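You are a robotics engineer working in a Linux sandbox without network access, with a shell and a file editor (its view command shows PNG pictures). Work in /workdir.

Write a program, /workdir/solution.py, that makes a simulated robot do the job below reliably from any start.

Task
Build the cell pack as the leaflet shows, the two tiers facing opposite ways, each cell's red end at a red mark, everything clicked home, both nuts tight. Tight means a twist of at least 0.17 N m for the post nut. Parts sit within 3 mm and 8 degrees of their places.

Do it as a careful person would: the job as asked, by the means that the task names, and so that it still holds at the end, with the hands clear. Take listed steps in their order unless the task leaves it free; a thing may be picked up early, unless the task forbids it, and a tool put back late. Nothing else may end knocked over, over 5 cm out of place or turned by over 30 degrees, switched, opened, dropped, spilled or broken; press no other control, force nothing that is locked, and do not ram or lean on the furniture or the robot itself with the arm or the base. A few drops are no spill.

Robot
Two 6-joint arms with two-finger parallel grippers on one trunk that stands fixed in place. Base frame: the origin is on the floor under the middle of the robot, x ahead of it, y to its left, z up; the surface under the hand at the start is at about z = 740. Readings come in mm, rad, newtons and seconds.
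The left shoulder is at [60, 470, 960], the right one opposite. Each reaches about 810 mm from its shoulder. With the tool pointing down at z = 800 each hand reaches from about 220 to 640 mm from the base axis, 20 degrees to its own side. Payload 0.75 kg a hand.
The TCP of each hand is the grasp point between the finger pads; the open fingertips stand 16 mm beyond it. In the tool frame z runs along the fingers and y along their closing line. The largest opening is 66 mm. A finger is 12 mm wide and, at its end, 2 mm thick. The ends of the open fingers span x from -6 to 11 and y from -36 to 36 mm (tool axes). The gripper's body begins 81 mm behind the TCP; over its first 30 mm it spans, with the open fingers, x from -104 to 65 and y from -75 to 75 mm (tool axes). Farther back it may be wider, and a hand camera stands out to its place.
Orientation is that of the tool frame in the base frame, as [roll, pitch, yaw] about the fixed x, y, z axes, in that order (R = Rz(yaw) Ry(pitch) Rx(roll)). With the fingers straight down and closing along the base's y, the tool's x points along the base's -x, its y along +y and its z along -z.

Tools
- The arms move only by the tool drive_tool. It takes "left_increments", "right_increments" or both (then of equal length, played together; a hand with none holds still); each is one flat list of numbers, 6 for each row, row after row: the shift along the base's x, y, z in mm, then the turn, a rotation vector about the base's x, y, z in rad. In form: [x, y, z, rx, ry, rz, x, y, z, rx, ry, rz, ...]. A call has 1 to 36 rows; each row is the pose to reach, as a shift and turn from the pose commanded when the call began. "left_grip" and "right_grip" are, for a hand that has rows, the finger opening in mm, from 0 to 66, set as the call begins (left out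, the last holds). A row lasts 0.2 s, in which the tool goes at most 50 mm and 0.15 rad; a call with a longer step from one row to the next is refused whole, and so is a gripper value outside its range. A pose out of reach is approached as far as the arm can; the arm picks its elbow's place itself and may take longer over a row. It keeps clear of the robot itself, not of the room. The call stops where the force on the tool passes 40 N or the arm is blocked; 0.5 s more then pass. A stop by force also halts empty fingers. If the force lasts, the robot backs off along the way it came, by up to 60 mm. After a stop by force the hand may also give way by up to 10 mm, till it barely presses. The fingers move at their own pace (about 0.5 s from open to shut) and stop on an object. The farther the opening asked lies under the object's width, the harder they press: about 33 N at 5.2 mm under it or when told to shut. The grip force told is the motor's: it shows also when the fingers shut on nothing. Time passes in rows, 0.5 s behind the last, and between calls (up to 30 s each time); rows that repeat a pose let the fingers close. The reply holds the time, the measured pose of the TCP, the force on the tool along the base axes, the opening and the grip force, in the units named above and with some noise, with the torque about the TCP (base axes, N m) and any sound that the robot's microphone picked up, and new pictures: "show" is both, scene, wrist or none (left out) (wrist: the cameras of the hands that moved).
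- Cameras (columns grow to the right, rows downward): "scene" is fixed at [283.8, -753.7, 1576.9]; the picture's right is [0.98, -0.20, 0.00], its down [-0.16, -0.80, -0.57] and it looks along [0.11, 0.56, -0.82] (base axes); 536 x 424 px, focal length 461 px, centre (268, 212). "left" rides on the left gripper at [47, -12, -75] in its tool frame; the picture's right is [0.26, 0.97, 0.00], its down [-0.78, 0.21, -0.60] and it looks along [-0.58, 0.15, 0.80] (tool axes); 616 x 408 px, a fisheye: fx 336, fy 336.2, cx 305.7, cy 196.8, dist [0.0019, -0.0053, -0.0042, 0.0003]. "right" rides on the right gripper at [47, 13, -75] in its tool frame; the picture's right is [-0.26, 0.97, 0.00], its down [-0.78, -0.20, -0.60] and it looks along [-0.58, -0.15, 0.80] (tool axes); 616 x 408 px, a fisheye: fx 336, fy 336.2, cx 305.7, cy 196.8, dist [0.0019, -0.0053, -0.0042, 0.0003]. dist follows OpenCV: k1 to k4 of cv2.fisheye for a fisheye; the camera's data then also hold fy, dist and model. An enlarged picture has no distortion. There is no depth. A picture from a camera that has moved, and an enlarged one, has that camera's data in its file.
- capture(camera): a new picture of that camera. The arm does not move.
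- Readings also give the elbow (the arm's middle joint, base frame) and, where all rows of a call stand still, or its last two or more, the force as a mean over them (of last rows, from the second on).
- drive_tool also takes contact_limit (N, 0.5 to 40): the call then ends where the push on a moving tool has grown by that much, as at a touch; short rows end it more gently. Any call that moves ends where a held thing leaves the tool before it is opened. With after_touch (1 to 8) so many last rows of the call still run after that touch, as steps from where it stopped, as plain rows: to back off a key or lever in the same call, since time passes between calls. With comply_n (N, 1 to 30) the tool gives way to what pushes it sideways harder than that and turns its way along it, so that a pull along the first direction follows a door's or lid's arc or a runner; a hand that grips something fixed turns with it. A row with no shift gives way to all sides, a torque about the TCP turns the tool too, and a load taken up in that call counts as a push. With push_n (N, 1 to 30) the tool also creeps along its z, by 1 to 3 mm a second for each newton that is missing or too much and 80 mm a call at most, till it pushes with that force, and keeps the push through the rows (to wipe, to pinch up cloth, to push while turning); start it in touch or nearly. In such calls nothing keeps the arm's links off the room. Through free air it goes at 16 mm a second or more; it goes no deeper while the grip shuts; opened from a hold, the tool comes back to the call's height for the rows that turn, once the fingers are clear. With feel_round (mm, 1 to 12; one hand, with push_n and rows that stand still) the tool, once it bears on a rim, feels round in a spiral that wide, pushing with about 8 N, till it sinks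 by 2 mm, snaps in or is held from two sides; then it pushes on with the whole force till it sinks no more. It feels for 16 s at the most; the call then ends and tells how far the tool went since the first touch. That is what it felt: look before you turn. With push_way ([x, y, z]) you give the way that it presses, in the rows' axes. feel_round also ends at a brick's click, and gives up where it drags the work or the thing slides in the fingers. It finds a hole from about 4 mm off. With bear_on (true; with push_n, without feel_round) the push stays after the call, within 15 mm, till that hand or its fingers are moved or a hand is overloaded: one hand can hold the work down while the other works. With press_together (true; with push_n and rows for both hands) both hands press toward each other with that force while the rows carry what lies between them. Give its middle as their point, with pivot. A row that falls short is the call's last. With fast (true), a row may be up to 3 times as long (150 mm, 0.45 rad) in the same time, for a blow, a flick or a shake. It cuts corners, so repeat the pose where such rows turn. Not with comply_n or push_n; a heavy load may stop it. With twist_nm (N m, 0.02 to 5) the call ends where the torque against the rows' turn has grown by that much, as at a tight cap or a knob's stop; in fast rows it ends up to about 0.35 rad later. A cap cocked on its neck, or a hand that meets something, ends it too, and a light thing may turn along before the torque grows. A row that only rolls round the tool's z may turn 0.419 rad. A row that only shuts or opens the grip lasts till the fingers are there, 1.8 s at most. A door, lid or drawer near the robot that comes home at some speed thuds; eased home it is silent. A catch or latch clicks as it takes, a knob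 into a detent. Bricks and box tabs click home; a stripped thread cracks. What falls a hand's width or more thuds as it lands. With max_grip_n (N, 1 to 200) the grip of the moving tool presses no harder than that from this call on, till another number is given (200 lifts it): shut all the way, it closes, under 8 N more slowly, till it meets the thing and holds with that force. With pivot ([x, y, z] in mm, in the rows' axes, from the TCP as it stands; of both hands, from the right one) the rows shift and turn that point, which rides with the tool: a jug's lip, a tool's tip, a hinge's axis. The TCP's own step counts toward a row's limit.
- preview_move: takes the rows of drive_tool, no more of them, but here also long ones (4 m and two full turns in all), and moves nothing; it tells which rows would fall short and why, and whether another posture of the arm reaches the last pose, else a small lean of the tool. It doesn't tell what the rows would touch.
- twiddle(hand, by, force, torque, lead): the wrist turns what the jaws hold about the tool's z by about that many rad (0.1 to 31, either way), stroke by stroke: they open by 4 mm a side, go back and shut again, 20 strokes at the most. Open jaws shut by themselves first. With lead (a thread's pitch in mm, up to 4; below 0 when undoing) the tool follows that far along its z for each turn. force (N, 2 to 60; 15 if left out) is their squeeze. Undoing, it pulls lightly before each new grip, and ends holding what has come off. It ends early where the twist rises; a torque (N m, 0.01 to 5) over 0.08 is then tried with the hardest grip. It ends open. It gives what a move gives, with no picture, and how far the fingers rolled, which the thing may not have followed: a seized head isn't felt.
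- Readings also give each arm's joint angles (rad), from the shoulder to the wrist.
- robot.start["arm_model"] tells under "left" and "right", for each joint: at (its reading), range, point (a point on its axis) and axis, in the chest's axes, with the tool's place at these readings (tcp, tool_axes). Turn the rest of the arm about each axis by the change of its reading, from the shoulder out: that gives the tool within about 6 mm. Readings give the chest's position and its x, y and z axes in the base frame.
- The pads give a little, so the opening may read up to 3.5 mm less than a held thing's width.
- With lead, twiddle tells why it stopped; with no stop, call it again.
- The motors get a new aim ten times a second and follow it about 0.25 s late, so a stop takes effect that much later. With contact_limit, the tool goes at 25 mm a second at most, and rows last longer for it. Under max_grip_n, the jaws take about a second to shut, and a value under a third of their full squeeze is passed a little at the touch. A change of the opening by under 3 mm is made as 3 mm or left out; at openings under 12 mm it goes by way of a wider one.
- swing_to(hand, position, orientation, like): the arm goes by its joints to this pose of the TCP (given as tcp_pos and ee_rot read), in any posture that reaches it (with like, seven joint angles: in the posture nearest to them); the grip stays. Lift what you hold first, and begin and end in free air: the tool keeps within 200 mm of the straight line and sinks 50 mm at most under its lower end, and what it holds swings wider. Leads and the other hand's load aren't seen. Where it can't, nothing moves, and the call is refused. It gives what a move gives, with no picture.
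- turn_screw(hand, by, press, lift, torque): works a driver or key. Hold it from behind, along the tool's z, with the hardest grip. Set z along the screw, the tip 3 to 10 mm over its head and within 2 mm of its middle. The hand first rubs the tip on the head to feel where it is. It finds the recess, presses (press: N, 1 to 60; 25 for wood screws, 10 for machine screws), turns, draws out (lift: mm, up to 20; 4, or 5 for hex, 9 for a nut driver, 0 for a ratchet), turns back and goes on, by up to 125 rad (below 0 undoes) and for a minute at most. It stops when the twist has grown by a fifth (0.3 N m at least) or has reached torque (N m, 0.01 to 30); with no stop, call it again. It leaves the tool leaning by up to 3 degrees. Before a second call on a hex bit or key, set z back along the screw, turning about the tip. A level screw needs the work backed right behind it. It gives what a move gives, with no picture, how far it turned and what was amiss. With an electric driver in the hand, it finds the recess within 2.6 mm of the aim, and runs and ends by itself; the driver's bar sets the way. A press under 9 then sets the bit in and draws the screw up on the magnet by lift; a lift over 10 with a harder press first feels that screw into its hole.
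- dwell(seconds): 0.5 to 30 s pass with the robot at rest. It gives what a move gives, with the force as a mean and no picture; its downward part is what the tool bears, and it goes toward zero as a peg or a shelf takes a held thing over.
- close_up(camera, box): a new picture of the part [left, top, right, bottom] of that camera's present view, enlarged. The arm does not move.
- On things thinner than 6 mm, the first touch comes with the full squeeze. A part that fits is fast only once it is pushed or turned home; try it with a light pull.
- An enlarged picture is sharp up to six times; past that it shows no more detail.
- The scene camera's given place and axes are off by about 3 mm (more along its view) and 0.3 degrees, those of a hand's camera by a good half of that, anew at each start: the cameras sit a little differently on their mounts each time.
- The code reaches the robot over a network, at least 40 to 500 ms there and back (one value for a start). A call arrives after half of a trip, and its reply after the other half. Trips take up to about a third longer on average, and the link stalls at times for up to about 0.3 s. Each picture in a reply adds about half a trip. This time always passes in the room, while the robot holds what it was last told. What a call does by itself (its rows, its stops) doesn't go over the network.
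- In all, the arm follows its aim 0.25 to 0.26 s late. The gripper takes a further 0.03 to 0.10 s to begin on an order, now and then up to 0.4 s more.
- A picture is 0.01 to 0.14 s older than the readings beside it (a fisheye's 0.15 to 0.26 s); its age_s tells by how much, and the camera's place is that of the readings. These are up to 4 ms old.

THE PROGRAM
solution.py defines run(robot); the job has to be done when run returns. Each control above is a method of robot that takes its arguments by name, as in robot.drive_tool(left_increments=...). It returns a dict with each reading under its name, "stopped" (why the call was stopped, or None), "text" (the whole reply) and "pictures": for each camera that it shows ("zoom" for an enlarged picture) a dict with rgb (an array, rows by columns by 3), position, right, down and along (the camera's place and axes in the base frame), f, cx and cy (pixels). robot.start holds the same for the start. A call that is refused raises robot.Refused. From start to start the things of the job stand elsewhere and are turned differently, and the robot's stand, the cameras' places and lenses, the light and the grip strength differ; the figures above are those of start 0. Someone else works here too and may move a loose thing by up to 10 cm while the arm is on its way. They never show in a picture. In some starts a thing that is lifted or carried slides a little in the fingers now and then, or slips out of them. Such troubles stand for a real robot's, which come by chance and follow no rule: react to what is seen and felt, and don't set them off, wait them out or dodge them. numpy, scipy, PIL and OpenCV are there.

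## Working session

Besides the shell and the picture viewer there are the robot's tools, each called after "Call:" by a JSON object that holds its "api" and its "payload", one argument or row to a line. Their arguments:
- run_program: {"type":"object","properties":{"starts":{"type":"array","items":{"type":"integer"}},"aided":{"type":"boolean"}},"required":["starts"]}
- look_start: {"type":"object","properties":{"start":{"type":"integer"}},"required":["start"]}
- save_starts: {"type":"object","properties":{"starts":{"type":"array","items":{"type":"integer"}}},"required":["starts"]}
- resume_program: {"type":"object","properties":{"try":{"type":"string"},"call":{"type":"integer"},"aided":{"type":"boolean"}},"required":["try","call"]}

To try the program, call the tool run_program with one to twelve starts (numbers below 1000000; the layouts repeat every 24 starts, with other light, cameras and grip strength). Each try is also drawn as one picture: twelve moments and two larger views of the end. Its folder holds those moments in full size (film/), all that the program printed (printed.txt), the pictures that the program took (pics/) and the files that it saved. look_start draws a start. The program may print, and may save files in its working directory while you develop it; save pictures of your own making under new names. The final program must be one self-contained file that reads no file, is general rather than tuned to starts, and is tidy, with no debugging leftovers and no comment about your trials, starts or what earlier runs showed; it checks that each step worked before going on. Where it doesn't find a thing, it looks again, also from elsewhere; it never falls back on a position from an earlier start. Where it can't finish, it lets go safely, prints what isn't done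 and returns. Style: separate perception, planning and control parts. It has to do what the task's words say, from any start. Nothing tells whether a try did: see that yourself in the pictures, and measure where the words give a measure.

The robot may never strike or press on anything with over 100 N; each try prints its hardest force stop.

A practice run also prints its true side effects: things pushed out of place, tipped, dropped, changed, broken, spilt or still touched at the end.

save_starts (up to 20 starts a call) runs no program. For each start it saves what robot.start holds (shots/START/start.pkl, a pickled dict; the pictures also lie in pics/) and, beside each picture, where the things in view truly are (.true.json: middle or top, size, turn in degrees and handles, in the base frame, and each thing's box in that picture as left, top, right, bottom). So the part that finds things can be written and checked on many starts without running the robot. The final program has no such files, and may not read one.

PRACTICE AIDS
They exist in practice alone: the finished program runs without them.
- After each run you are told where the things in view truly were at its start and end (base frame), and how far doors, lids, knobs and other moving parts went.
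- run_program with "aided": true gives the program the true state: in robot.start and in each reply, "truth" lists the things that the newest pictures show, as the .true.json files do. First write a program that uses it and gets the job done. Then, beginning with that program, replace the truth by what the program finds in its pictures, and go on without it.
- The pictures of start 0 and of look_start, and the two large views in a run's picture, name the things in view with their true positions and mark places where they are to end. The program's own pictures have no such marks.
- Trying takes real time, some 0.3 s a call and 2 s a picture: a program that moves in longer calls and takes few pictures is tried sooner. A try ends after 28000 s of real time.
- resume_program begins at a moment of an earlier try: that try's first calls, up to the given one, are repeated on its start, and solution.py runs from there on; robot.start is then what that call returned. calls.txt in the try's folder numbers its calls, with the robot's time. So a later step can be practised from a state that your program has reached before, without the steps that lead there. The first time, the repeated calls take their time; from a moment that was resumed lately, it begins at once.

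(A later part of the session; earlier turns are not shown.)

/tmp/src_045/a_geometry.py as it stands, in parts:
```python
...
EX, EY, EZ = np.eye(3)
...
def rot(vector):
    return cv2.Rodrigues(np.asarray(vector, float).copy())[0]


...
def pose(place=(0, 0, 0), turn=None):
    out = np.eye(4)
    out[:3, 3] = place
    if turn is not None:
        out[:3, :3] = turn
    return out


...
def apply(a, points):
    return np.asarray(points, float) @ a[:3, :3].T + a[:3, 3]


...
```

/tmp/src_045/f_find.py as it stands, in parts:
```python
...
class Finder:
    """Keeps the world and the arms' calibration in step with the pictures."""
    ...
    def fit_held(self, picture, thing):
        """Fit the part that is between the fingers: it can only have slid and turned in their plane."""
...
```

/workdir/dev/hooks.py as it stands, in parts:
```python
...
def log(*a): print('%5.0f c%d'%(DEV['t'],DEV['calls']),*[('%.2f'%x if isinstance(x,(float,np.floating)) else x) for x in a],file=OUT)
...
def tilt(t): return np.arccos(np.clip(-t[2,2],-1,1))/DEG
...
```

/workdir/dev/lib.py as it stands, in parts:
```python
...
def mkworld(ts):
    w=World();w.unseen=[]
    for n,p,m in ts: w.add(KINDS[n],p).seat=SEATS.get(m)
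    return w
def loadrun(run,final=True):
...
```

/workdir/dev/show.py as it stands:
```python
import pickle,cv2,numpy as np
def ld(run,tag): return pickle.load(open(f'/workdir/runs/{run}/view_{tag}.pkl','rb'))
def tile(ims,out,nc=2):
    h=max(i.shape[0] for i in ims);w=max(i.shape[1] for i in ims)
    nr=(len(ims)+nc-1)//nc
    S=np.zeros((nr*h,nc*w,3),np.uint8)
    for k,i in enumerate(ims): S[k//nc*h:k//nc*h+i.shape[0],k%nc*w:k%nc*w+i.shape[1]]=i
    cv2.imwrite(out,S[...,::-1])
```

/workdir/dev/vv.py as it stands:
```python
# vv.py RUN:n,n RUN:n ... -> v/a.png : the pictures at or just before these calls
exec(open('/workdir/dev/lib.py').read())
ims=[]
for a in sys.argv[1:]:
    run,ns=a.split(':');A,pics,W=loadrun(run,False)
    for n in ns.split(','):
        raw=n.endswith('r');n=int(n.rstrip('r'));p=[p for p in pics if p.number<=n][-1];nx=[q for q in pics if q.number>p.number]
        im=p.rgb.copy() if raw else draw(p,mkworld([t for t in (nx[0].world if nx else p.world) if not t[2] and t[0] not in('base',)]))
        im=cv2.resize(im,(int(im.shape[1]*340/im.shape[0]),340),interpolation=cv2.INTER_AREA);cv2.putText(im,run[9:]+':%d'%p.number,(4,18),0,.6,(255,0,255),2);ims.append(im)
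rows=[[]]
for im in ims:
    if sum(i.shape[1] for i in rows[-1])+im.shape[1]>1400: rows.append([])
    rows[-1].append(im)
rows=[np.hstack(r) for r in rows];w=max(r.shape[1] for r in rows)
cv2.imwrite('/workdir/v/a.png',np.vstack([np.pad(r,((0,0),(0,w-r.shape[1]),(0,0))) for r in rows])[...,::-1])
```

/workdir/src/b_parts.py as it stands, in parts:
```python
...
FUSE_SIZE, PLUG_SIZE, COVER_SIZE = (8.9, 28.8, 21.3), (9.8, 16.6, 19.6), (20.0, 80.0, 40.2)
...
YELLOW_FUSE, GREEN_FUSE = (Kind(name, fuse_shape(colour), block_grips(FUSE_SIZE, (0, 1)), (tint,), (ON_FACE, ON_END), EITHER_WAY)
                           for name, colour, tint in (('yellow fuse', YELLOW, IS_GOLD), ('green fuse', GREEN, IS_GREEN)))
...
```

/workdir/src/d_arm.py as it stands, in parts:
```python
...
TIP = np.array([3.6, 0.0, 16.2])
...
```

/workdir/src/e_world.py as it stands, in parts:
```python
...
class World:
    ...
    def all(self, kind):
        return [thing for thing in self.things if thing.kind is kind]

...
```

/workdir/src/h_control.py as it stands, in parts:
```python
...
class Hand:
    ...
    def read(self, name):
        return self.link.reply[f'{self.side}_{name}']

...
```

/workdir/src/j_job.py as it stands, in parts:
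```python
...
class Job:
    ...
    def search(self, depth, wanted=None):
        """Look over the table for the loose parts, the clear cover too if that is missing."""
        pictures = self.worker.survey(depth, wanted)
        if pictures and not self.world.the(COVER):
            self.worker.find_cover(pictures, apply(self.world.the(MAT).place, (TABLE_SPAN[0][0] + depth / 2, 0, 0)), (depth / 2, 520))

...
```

```bash
cd /workdir; cat > dev/fuses.py <<'EOF'
import glob,re,sys
rows=[]
for run in sorted(sum([glob.glob(f'/workdir/runs/{p}*_start*') for p in sys.argv[1:]],[])):
    L=open(run+'/log.txt').read().split('\n')
    for i,l in enumerate(L):
        m=re.search(r'enter (yellow|green|plug)',l)
        if m:
            j=i+1
            while j<len(L) and 'checkpoint' not in L[j] and 'FAILED' not in L[j] and 'enter' not in L[j]: j+=1
            P=[re.search(r'press (\d+) \[(.*?)\].*tilt(\d+)',s) for s in L[i:j] if ' press' in s]
            ap=next(s for s in L[i::-1] if 'approach' in s) if any('approach' in s for s in L[:i]) else ''
            t=re.search(r'tilts (\d+) (\d+) w ([\d.]+)',ap)
            rows.append((int(t.group(2)) if t else -1,run.split('/')[-1][:3]+run.split('start')[-1].rjust(3),m.group(1)[:2],t.group(3)[:2] if t else '','h%.0f'%float(re.search(r'\[\s*([-\d.]+)',l).group(1)),' '.join('%s(%s)'%(p.group(1),' '.join('%.0f'%float(x) for x in p.group(2).split())) for p in P),'FAIL' if j<len(L) and 'FAILED' in L[j] else 'again' if j<len(L) and 'enter' in L[j] else ''))
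for r in sorted(rows): print(*r)
EOF
python3 dev/fuses.py 04[2-6]
```

```text
38 042 15 ye 28 h-1 21(-3 -1 -2) 31(-7 7 -18) FAIL
45 042  1 pl 16 h2 16(-1 -0 1) 
45 042 10 gr 28 h6 16(0 -0 0) 
45 042 14 pl 16 h2 16(-0 -0 1) 
45 043 11 gr 28 h5 16(-1 -0 0) 
45 043 11 pl 16 h2 6(0 -0 1) 
45 043 11 ye 28 h6 16(-1 -0 0) 
45 043 12 gr 28 h8 16(-1 0 -0) 
45 043 12 ye 28 h6 21(-1 0 -0) 
45 043 17 gr 28 h6 21(-1 1 -1) 26(-0 -0 3) 42(0 -0 3) 11(-0 -1 2) 
45 043 17 pl 16 h2 11(-0 0 1) 
45 043 17 ye 28 h5 16(-0 -0 1) 
45 043 18 gr 28 h4 21(-2 -1 1) 26(1 0 8) 42(0 1 4) 11(0 0 1) 
45 043 18 ye 28 h7 16(-1 0 1) 
45 043 20 gr 28 h5 21(-1 -1 1) 21(-2 -2 4) 
45 043 20 pl 16 h2 11(-0 0 1) 
45 043 21 gr 28 h5 16(-1 -0 -0) 
45 043 21 pl 16 h2 11(-0 -0 1) 
45 043 21 ye 28 h6 21(-0 -0 0) 
45 043 22 pl 16 h2 21(-1 -0 0) 
45 043 22 ye 28 h8 21(-1 -0 0) 
45 043 22 ye 28 h9 3(0 0 2) again
45 043 23 pl 9. h3 21(0 -0 1) 
45 045 25 gr 28 h6 21(-1 0 1) 26(1 -1 7) 42(1 -1 9) 21(-1 -0 1) 
45 045 25 pl 16 h2 16(-0 0 1) 
45 045 26 pl 16 h2 16(-0 -0 1) 
45 045 27 pl 16 h2 21(-0 0 1) 
45 045 27 ye 28 h5 16(-0 -0 0) 
45 045 28 gr 28 h5 21(-1 -1 1) 16(0 -2 1) 
45 045 28 pl 16 h2 16(-0 -0 1) 
45 045 28 ye 28 h8 21(-2 0 1) 
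45 045 29 ye 28 h6 16(0 0 1) 
45 045 30 gr 28 h6 21(-1 -0 1) 
45 045 30 pl 16 h3 16(-1 0 1) 
45 045 30 ye 28 h7 16(-1 0 0) 
45 045 31 gr 28 h6 16(-1 -0 -0) 
45 045 31 ye 28 h7 16(-0 0 0) 
45 045 37 ye 28 h5 21(-2 -1 0) 
45 045 40 gr 28 h5 21(-2 0 3) 26(-1 -0 8) 42(-5 -4 1) 
45 045 40 ye 28 h6 16(-0 -1 0) 
45 046 29 gr 28 h7 21(-2 -0 -1) 
45 046 29 pl 16 h2 16(-1 0 1) 
46 043 22 gr 28 h6 21(-2 -0 -0) 
52 043 20 ye 28 h5 16(0 -0 -0) 
52 043 22 gr 28 h6 21(-10 -5 -18) 31(-11 -8 -12) FAIL
52 045 25 ye 28 h8 21(1 0 1) 
52 045 27 gr 28 h6 16(-0 -0 -0) 
52 045 33 ye 28 h7 16(-0 -0 1) 
53 042  1 ye 28 h7 16(-0 0 1) 
53 042 10 ye 28 h6 21(-1 0 -0) 
53 045 33 gr 28 h7 16(0 -0 -1) 
60 042  1 gr 28 h6 16(0 -0 1) 
60 042  8 gr 28 h6 21(-2 -1 -0) 26(-0 2 6) 42(1 1 7) 21(1 1 5) FAIL
60 042  8 ye 28 h7 16(-0 -0 1) 
60 042 14 gr 28 h6 16(-0 -0 0) 
60 042 14 ye 28 h4 16(1 0 -0) 
60 044 12 pl 16 h3 6(1 -1 2) 
60 045 26 gr 28 h5 21(-1 0 -1) 
60 046 29 gr 28 h2 21(-6 -0 -12) 31(-7 -8 -21) FAIL
67 042 10 pl 16 h2 16(-0 -0 1) 
67 045 33 pl 16 h2 11(-0 -0 1) 
68 043 18 pl 16 h1 6(1 -0 0) 
68 043 23 gr 28 h6 16(-0 1 0) 
68 043 23 ye 28 h5 16(0 0 -1) 
68 045 26 ye 28 h7 16(1 -0 -1) 
```

```bash
cd /workdir; grep -E " c1(09[0-9]|1[01][0-9]|12[0-8]) " runs/046_start29/log.txt | cut -c1-140; python3 dev/vv.py 046_start29:1099r,1109r,1123r 2>&1 | tail -3
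```

```text
 2027 c1093 approach r gree(349 -45 754 y-3 e10) cost 5.99 tilts 30 60 w 28.80 40.80 to green fuse
 2036 c1097   measure green fuse 0.73 152 [-0.36 -4.64  5.05  0.54 -6.74 -4.31]
 2036 c1097   seen [ -4.24   5.45   5.59  -4.47 -14.85  13.04] ok
 2044 c1100   grasp miss [-0.22  0.14 -0.35 -0.23 -0.4   0.32] gap 27.90 32.70
 2054 c1106   held 0.77 123 [ -3.93   0.17   1.18   0.51 -12.14   0.52]
 2056 c1107   pack True [ 0.09  0.89  0.53 -0.04  0.42  0.08] [441.74 -25.08 750.66]
 2060 c1110   held 0.62 102 [-0.11 -0.08  2.73  0.54  3.91  0.17]
 2062 c1111   pack True [-0.28  0.05 -0.17  0.01 -0.04  0.08] [441.46 -25.02 750.49]
 2072 c1119   align 3.98 -> 1.91 in 8, above 6.2
 2075 c1120   sink 13.24 [ -1.35  -2.86 -10.38] F [-2.8, -8.4, 8.8]
 2077 c1123   held 0.82 98 [ 0.09 -0.41 -0.1  -0.1   0.42 -0.09]
 2077 c1123   enter green fuse 0.00 [1.76 1.79] aside 0.6 
 2086 c1128   press 21 [ -5.79  -0.39 -11.87] from [0.29 0.47 1.77] tilt67 [-1.  1. 23.]
 2086 c1128   let go green fuse 27.90
```

View /workdir/v/a.png

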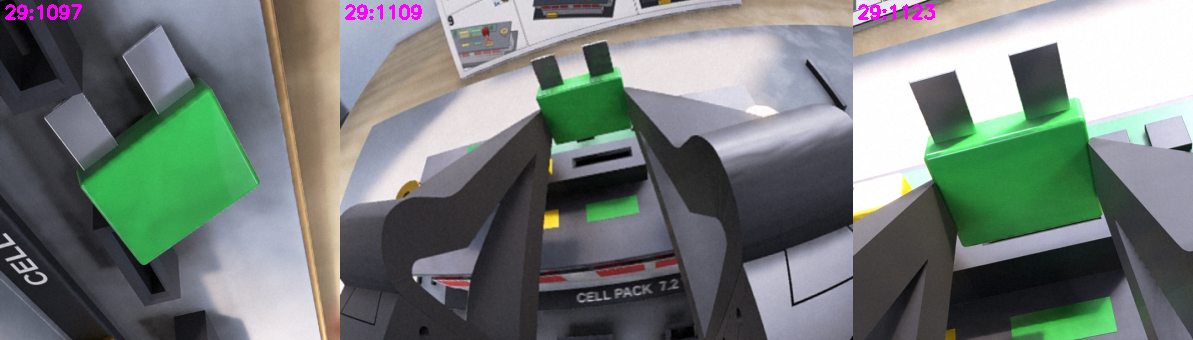

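```bash
cd /workdir; sed -n '/def fit_held/,/def open_side/p' src/f_find.py; sed -n '/^class Fit/,$p' src/c_vision.py | head -90
```

```text
    def fit_held(self, picture, thing):
        """Fit the part that is between the fingers: it can only have slid and turned in their plane."""
        others, axes, best = self.neighbours(thing.middle, [thing]), picture.tool[:3, :3], Fit(thing.place)
        for slid, turned in ((0, 0), (4, 0), (8, 0), (2, 0.2), (2, -0.2)):
            about = shift(*apply(picture.tool, TIP))
            fit = Fit(shift(z=-slid) @ about @ spin(axes[:, 1] * turned) @ inv(about) @ thing.place)
            for reach in (4, 1.5):
                fit = fit_shape([picture], thing.kind.shape, fit.place, [2, 1, 1, 0.03, 0.1, 0.03], others, reach, 5, axes)
            best = max(best, fit, key=lambda one: one.share)
            if best.share > thing.kind.convincing + 0.1:
                break
        return best

    def fit_seated(self, picture, thing, above=0.0):
        """Fit a part that is in its seat or about a height above it. Returns the fit, and the part's pose in the seat's frame."""
        home, others = self.world.the(BASE).place @ thing.seat.home, self.neighbours(thing.middle, [thing])
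        fits = [fit_shape([picture], thing.kind.shape, shift(z=z) @ home, [0.3, 0.3, 4, 0.02, 0.02, 0.01], others, 2.5, 5)
                for z in {0.0, above / 2, above}]
        best = max(fits, key=lambda fit: fit.share)
        return best, inv(home) @ best.place

    def open_side(self, picture, cover):
class Fit:
    """A fitted pose, how much of the expected outline was found, and the pose's information matrix."""

    def __init__(self, place, share=0.0, count=0, information=None):
        self.place, self.share, self.count = place, share, count
        self.information = np.zeros((6, 6)) if information is None else information


def fit_shape(pictures, solids, place, spread, others=(), reach=4.0, spacing=7.0, axes=np.eye(3)):
    """Move a shape till its edges lie on those in the pictures.

    `spread` is how far the guess `place` may be off (six standard deviations, along and about `axes`),
    `reach` how far the search for edges begins (mm).
    """
    guess, prior = place, np.kron(np.eye(2), axes) / np.square(spread) @ np.kron(np.eye(2), axes).T
    result = Fit(place)
    for stage in (1.0, 0.7, 0.4, 0.2, 0.1):
        found = []
        for picture in pictures:
            view = inv(picture.camera)
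            points, normal, change = visible_edges(picture, solids, view @ place,
                                                   [(s, view @ p) for s, p in others] + picture.screens, spacing)
            if len(points):
                seen = apply(view @ place, points)
                scale = picture.focal[0] / np.median(np.linalg.norm(seen, axis=1))
                pixels, limit = picture.project(seen), max(2.5, reach * stage * scale)
                offset, clarity, tinted = match_edges(picture, pixels, normal, change, limit)
                found.append((picture, points, normal, (pixels * normal).sum(1) + offset,
                              clarity * np.where(tinted, 1, 0.4), np.where(tinted, 1, 0.4), limit))
        if not found:
            return Fit(guess)
        for inner in range(4):
            matrix, vector, good, total, count = np.zeros((6, 6)), np.zeros(6), 0.0, 0.0, 0
            for picture, points, normal, target, weight, worth, limit in found:
                world = apply(place, points)
                pixels = picture.pixels(world)
                rate = np.stack([((picture.pixels(world + 0.01 * e) - pixels) * normal).sum(1) for e in np.eye(3)], 1)
                rate = np.hstack([rate, np.cross(world - place[:3, 3], rate)]) / 0.01
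                miss = target - (pixels * normal).sum(1)
                trust = weight / (1 + (miss / max(0.8, limit / (2 + inner))) ** 2) ** 2 / 4
                matrix += rate.T @ (rate * trust[:, None])
                vector += rate.T @ (trust * miss)
                close = (np.abs(miss) < 1.5) & (weight > 0)
                good, total, count = good + worth[close].sum(), total + worth.sum(), count + int(close.sum())
            place = nudge(place, np.linalg.solve(matrix + prior, vector + prior @ between(place, guess)))
        result = Fit(place, good / total, count, matrix)
    return result


def search_shape(picture, solids, place, level, size, reach, yaws, step, others=()):
    """Slide and turn a shape on its level till its colours match the picture's best. Returns the match and the pose.

    `size` is half the shape's extent and `reach` how far it may slide (both along x and y). `others` are left out of the picture.
    """
    def grid(half):
        xs, ys = (np.arange(-n, n + 1) * step for n in np.ceil(np.array(half) / step))
        return np.stack(np.broadcast_arrays(xs[:, None] + place[0, 3], ys + place[1, 3], level), -1)

    def looks(rgb, known):
        light = rgb.mean(-1)
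        light = (light - np.median(light[known])) / 250 if known.any() else 0 * light
        return (np.dstack([tints(rgb), light]) * known[..., None]).astype(np.float32)

    def correlate(a, b):
        return sum(cv2.matchTemplate(a[..., k], b[..., k], cv2.TM_CCORR) for k in range(a.shape[2]))

    view, window = inv(picture.camera), grid(size)
    pixels = picture.pixels(grid(np.add(size, reach)))
    known = picture.clear(pixels, others)
    seen = looks(picture.sample(pixels, picture.rgb).astype(np.float32), known)
    energy = correlate((seen ** 2).sum(-1, keepdims=True), np.ones(window.shape[:2] + (1,), np.float32))
    rays, best = unit(apply(view, window).reshape(-1, 3)), (-1.0, place)
    for yaw in yaws:
        turned = nudge(place, np.r_[0, 0, 0, 0, 0, yaw])
        drawn = looks(cast([(solids, view @ turned)], rays)[1].reshape(window.shape), np.ones(window.shape[:2], bool))
        match = correlate(seen, drawn) / np.sqrt((np.maximum(energy, 0) + 0.3 * (drawn ** 2).sum()) * (drawn ** 2).sum() + 1e-6)
        at = np.unravel_index(match.argmax(), match.shape)
        if match[at] > best[0]:
            best = float(match[at]), shift(*((at - (np.array(match.shape) - 1) / 2) * step)) @ turned
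    return best


def crisp_edges(picture):
    """For each pixel the slope of the logarithm of its warm light, at a fine scale and at a coarse one."""
    light = np.log(picture.rgb.astype(np.float32) @ np.float32([0.65, 0.35, 0]) + 20)
    return np.dstack([cv2.GaussianBlur(light, (0, 0), blur) for blur in (0.8, 2.4)])


def edge_field(picture, shown, grid):
    """On a level grid, how crisp an edge the picture has and its doubled angle, as a vector; and how well each point shows."""
```

```bash
cd /workdir; sed -n '/def neighbours/,/def fit_held/p' src/f_find.py | sed -n '/def guesses\|def fit_loose\|def blobs\|def scan\|def measure\|def fit_small\|def judge/,$p' | head -150; grep -n "    def " src/f_find.py
```

```text
    def measure(self, picture, thing):
        """Fit a small part in an enlarged picture, which also tells its height and how it leans.

        A fuse's blades show faintly, so of its poses the one counts that explains the most edges, not the one that hides them.
        """
        def fitted(place):
            for reach in (4, 1.5):
                fit = self.refit(picture, kind, self.grounded(picture, kind, place), [thing], reach, 4)
                place = fit.place
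            return fit

        def variants(place, steps):
            middle = apply(place, kind.shape[0].middle)
            return [shift(*middle + step[:3]) @ spin(step[3:]) @ shift(*-middle) @ place for step in steps]

        def best_of(places):
            return max(map(fitted, places), key=lambda fit: fit.share * (fit.count if bladed else 1))

        kind, sight, bladed = thing.kind, thing.middle - picture.camera[:3, 3], thing.kind in (YELLOW_FUSE, GREEN_FUSE)
        steps = np.vstack([np.r_[sight * 8 / sight[2], 0, 0, 0], np.eye(6)[3:] * 0.45])
        best = fitted(thing.place)
        if bladed or (best.share < kind.convincing + 0.1 and kind.tints):
            best = best_of([best.place, self.identify(picture, kind, picture.pixels(thing.middle), [thing]).place])
        for _ in range(3):
            if bladed:
                best = best_of([best.place] + variants(best.place, [np.r_[0, 0, 0, np.pi * best.place[:3, 0]]]))
            if best.share > kind.convincing + 0.1:
                break
            before, best = best, best_of([best.place] + variants(best.place, np.vstack([steps, -steps])))
            if best.share < before.share + 0.03:
                break
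        return best

    def grounded(self, picture, kind, place):
        """A pose moved along the line of sight till the part neither floats nor lies under the ground."""
        points, sight = apply(place, kind.skin), place[:3, 3] - picture.camera[:3, 3]
        over_lowest, over_highest = ((points[:, 2] - self.ground(points, radius)).min() for radius in (-4, 2))
        if kind is COVER:
            over_lowest = max(over_lowest, points[:, 2].min() - MAT_Z)
        return shift(*sight * (max(-2 - over_lowest, 0) - max(over_highest - 4, 0)) / sight[2]) @ place

    def tinted_share(self, picture, kind, place, others):
        """Of each coloured piece of a part, the least share that has its tint where it shows, and the least share that shows."""
        view, coloured, showing = inv(picture.camera), 1.0, 1.0
        for solid, core, tint in zip(kind.shape, kind.cores, kind.tints):
            pixels = picture.pixels(apply(place, core))
            rays = picture.rays(pixels)
            depth, colour, _ = cast([(kind.shape, view @ place)], rays)
            shows = picture.inside(pixels, 3) & (cast(picture.screens + [(solids, view @ at) for solids, at in others], rays)[0] > depth - 3)
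            own, showing = shows & (colour == solid.colour).all(1), min(showing, shows.mean())
            if own.mean() > 0.25:
                rgb = picture.sample(pixels[own], picture.rgb)
                glare = 0.7 * ramp(rgb[:, :2].min(1) / max(np.quantile(picture.rgb[::4, ::4, :2].min(2), 0.998), 200), 0.8, 0.9)
                coloured = min(coloured, float(np.maximum(tints(rgb[None])[0, :, tint], glare).mean()))
        return coloured, showing

    def identify(self, picture, kind, pixel, without=()):
        """The best fit of a kind of part to the patch of colour at a pixel."""
        line = picture.on_level(np.tile(pixel, (40, 1)), np.linspace(MAT_Z + 88, MAT_Z + 10, 40)[:, None])
        grounds = self.ground(line, -1)
        ground = grounds[np.argmax(np.r_[line[:-1, 2] < grounds[:-1] + 10, True])]
        point = picture.on_level(pixel, ground + 10)
        nearby = [([solid for solid in with_tints(solids, kind.tints) if apply(at, solid.points)[:, 2].max() > ground - 3], at)
                  for solids, at in self.neighbours(point, without)]
        size, fits = kind.shape[0].radius + 14, []
        for rest in kind.rests:
            yaws = [0] if kind is NUT and abs(rest[2, 2]) > 0.9 else np.arange(0, 360, 15) * DEG
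            guess = search_shape(picture, kind.shape, shift(*point[:2], ground) @ rest, ground + 10, (size, size), (22, 22), yaws, 1.5, nearby)[1]
            middle = apply(guess, kind.shape[0].middle)
            for turn in (0,) if kind is CELL or len(yaws) == 1 else (0, np.pi):
                fits.append(self.refit(picture, kind, flat(*middle, turn) @ shift(*-middle) @ guess, without))
                fits[-1].share *= 1 if rest is kind.rests[0] else 0.9
        best = max(fits, key=lambda fit: fit.share)
        return self.refit(picture, kind, self.grounded(picture, kind, best.place), without, 1.5)

    def recheck(self, picture, thing):
        """A new fit of a known small part, or None if too little of it shows."""
        if picture.scale(thing.middle) < 0.9 or self.tinted_share(picture, thing.kind, thing.place, self.neighbours(thing.middle, [thing]))[1] < 0.6:
            return None
        fit = self.refit(picture, thing.kind, thing.place, [thing])
        if fit.share < 0.7:
            again = self.refit(picture, thing.kind, self.refit(picture, thing.kind, thing.place, [thing], 8.0).place, [thing])
            fit = again if again.share > fit.share else fit
        return fit

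    def crowded(self, kind, place):
        """Whether a part would be inside another one."""
        return any(solid.distance(apply(inv(at) @ place, kind.cores[0])).min() < 0
                   for solids, at in self.neighbours(place[:3, 3]) if solids is not MAT.shape for solid in solids)

    def discover(self, picture, free):
        """Yield the kind and fit of each coloured part that lies on the pixels that are free for its tint."""
        free = free & (tints(picture.rgb) > 0.5)
        pixels = np.argwhere(free.any(2))[:, ::-1]
        points = picture.on_level(pixels, MAT_Z + 5)
        usable = picture.clear(pixels) & self.on_table(points, 30) & (np.linalg.norm(points - picture.camera[:3, 3], axis=1) < 380)
        free[pixels[~usable, 1], pixels[~usable, 0]] = False
        for alike in ((CELL,), (PLUG,), (GREEN_FUSE,), (YELLOW_FUSE, NUT)):
            kinds = [kind for kind in alike if not self.world.used_up(kind)]
            while kinds:
                _, labels, sizes, middles = cv2.connectedComponentsWithStats(free[..., kinds[0].tints[0]].astype(np.uint8))
                k = 1 + sizes[1:, 4].argmax() if len(sizes) > 1 else 0
                if not k or sizes[k, 4] < (300 if CELL in kinds else 110) * picture.scale(picture.on_level(middles[k], MAT_Z)) ** 2:
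                    break
                fit, kind = max(((self.identify(picture, kind, middles[k]), kind) for kind in kinds), key=lambda pair: pair[0].share)
                covered = picture.silhouette(kind.shape, fit.place, 3.0)
                if fit.share > 0.55 and self.tinted_share(picture, kind, fit.place, [])[1] > 0.6 and (covered & (labels == k)).any():
                    yield kind, fit
                    free[covered] = False
                else:
                    free[labels == k] = False

    @staticmethod
    def account_for(picture, free, thing, place):
        """Strike out of the pixels that are free for each tint those of a known thing; a seated plate hides what is under it."""
        if thing.kind not in LARGE:
            free[picture.silhouette(thing.kind.shape, place, 4.0)] = False
            return
        if thing.seat:
            free[picture.silhouette(thing.kind.shape[:1], place, 0)] = True
        for tint in range(free.shape[2]):
            free[picture.silhouette(with_tints(thing.kind.shape, [tint]), place, 4.0), tint] = False

    def scan(self, picture):
        """Refit the coloured loose parts that a picture shows, add those that are new and forget those that are gone."""
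        world, free, doubtful = self.world, np.ones((picture.height, picture.width, 4), bool), []
        for thing in world.pack() + [thing for thing in world.things if thing not in world.pack()]:
            fit = self.recheck(picture, thing) if thing.kind.tints and thing.loose else None
            if fit is not None and fit.share < 0.5:
                doubtful.append(thing)
                world.things.remove(thing)
            elif thing.kind not in (MAT, COVER):
                self.account_for(picture, free, thing, thing.place if fit is None else fit.place)
                if fit is not None and fit.share * fit.count > 0.7 * thing.evidence:
                    thing.place, thing.evidence = fit.place, fit.share * fit.count
        for kind, fit in self.discover(picture, free):
            if not self.crowded(kind, fit.place):
                same = [old for old in doubtful if old.kind is kind and np.linalg.norm(old.place[:3, 3] - fit.place[:3, 3]) < 30]
                thing = doubtful.pop(doubtful.index(same[0])) if same else Thing(kind, fit.place)
                thing.place, thing.evidence = fit.place, fit.share * fit.count
                world.things.append(thing)
        for thing in doubtful:
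            if not self.crowded(thing.kind, thing.place) and self.tinted_share(picture, thing.kind, thing.place, self.neighbours(thing.middle))[0] > 0.3:
                world.things.append(thing)

    def track_pack(self, picture, reach=4.0):
        """Measure where the pack stands. Returns whether it was found."""
        pack = self.world.pack()
        shape, others, place = self.world.pack_shape(), self.world.bodies(without=pack), pack[0].place
        fit = Fit(flat(*place[:2, 3], MAT_Z, heading(place[:, 0])))
10:    def __init__(self, data, arm, q, gap):
15:    def recalibrate(self):
24:    def __init__(self, world, arms):
27:    def sight_fingers(self, picture):
38:    def fit_level(self, picture, thing, reach=None, swing=3):
53:    def sight(self, picture, thing, reach=None):
69:    def ground(self, points, radius=0):
75:    def on_table(self, points, margin=0):
79:    def neighbours(self, point, without=()):
84:    def refit(self, picture, kind, place, without=(), reach=3.0, height_doubt=1.0):
91:    def measure(self, picture, thing):
96:        def fitted(place):
102:        def variants(place, steps):
106:        def best_of(places):
124:    def grounded(self, picture, kind, place):
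132:    def tinted_share(self, picture, kind, place, others):
147:    def identify(self, picture, kind, pixel, without=()):
166:    def recheck(self, picture, thing):
176:    def crowded(self, kind, place):
181:    def discover(self, picture, free):
204:    def account_for(picture, free, thing, place):
214:    def scan(self, picture):
236:    def track_pack(self, picture, reach=4.0):
248:    def fit_held(self, picture, thing):
261:    def fit_seated(self, picture, thing, above=0.0):
269:    def open_side(self, picture, cover):
276:        def through(solids):
279:        def face(z, inset):
292:    def bare_grounds(self, picture):
305:    def search_cover(self, pictures, middle, reach):
311:        def field(of, level):
333:    def open_ground(self, depth):
340:    def shows_well(picture, spots):
```

```bash
cd /workdir; cat > /tmp/f.py <<'EOF'
exec(open('/workdir/dev/lib.py').read())
import re
for run in sys.argv[1:]:
    run=sorted(glob.glob(f'/workdir/runs/{run}'))[0].split('/')[-1]
    L=open(f'/workdir/runs/{run}/log.txt').read().split('\n');A,pics,_=loadrun(run,False);P={p.number:p for p in pics};cur=None;out=[]
    for l in L:
        m=re.search(r'approach . (\w+)',l)
        if m: cur={'gree':GREEN_FUSE,'yell':YELLOW_FUSE}.get(m.group(1));n=0
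        if cur and '  held' in l and n<2:
            n+=1;c=int(re.search(r' c(\d+)',l).group(1));p=P.get(c)
            if p is None: continue
            W=mkworld(p.world);F=Finder(W,list(A.values()));th=min(W.all(cur),key=lambda t:np.linalg.norm(t.middle-apply(p.tool,TIP)));th.held=True
            a=F.fit_held(p,th);th.place=a.place@pose(EZ*FUSE_SIZE[2],rot(EX*np.pi));b=F.fit_held(p,th)
            out.append('%d%s %.2f/%d %.2f/%d=%.2f'%(c,cur.name[0],a.share,a.count,b.share,b.count,b.share*b.count/max(a.share*a.count,1)))
    print(run[:3],run[9:],' | '.join(out))
EOF
python3 /tmp/f.py 046_start29 042_start15 043_start22 042_start8 045_start26 045_start33 045_start25 043_start23
```

```text
046 29 1106g 0.77/123 0.38/123=0.49 | 1110g 0.62/102 0.37/119=0.69 | 1182g 0.96/201 0.61/129=0.41 | 1205g 0.93/223 0.60/155=0.45 | 1209g 0.82/169 0.61/174=0.76
042 15 161y 0.90/177 0.64/111=0.44 | 221g 0.99/180 0.33/89=0.16 | 1001y 0.94/99 0.59/125=0.80 | 1005y 0.93/98 0.60/128=0.84
043 22 1058y 0.93/96 0.50/94=0.53 | 1062y 0.93/98 0.52/101=0.57 | 1115g 0.90/106 0.52/94=0.51 | 1119g 0.83/113 0.44/86=0.40 | 1202g 0.84/230 0.56/98=0.28 | 1222g 1.00/54 0.48/78=0.70 | 1226g 0.80/64 0.51/77=0.77
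042 8 138y 0.88/186 0.62/113=0.42 | 940y 0.80/215 0.49/92=0.26 | 960y 0.90/138 0.45/85=0.31 | 964y 0.89/117 0.50/91=0.44 | 999g 0.82/119 0.41/87=0.36 | 1003g 0.88/118 0.49/88=0.42
045 26 281y 0.74/208 0.59/104=0.40 | 1092y 0.96/161 0.43/88=0.25 | 1096y 0.90/138 0.45/82=0.30 | 1128g 0.78/110 0.42/97=0.47 | 1132g 0.88/113 0.46/91=0.42
045 33 149g 0.82/244 0.73/129=0.47 | 991y 0.92/118 0.50/87=0.40 | 995y 0.92/120 0.51/118=0.54 | 1026g 0.84/95 0.46/73=0.42 | 1030g 0.97/87 0.45/80=0.43
045 25 131g 0.95/203 0.45/134=0.31 | 971y 0.76/194 0.70/143=0.68 | 975y 0.87/206 0.65/102=0.37 | 1011g 0.90/191 0.39/101=0.23 | 1030g 1.00/81 0.44/92=0.50 | 1034g 0.99/72 0.44/74=0.46
043 23 994y 0.97/163 0.48/91=0.28 | 998y 0.87/127 0.48/90=0.39 | 1029g 0.93/255 0.76/162=0.52 | 1033g 0.92/202 0.77/137=0.56
```

```bash
cd /workdir; python3 dev/vv.py 046_start29:1106,1110 042_start15:1001,1005 043_start22:1115,1119 2>&1 | tail -3; grep -E "c(98[0-9]|99[0-9]|10[01][0-9]) " runs/042_start15/log.txt | grep -E "appr|measure|seen|held|enter|press" | cut -c1-130
```

```text
 1590 c981   measure yellow fuse 0.86 319 [  0.15 -21.19   3.47   1.18  41.87 174.6 ]
 1590 c981   seen [  0.15 -21.19   3.47   1.18  41.87 174.6 ] REPLAN
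 1590 c981 approach r yell(497 -187 754 y-180 e68) cost 2.42 tilts 0 0 w 28.80 40.80 to [330.   -67.1  744.45]
 1596 c985   measure yellow fuse 0.84 146 [  -0.27   20.75   -3.27    0.31  -47.47 -172.41]
 1596 c985   seen [  -0.26   21.14   -3.32   -0.63  -41.43 -174.88] REPLAN
 1596 c985 approach r yell(497 -186 756 y0 e67) cost 1.24 tilts 26 38 w 28.80 40.80 to yellow fuse
 1601 c989   measure yellow fuse 0.83 134 [-0.14  2.02 -0.35  2.85  0.07  0.13]
 1601 c989   seen [-0.14  2.02 -0.35  2.85  0.07  0.13] ok
 1619 c1001   held 0.94 99 [-1.46 -0.83 -0.52 -0.19 -1.29 -0.19]
 1624 c1005   held 0.93 98 [ 0.03 -0.15 -0.03  0.54  0.06  0.19]
 1638 c1018   held 0.94 99 [ 0.01  0.02 -0.07  0.17  0.02  0.1 ]
 1638 c1018   enter yellow fuse 0.00 [-0.78 -0.68] 
```

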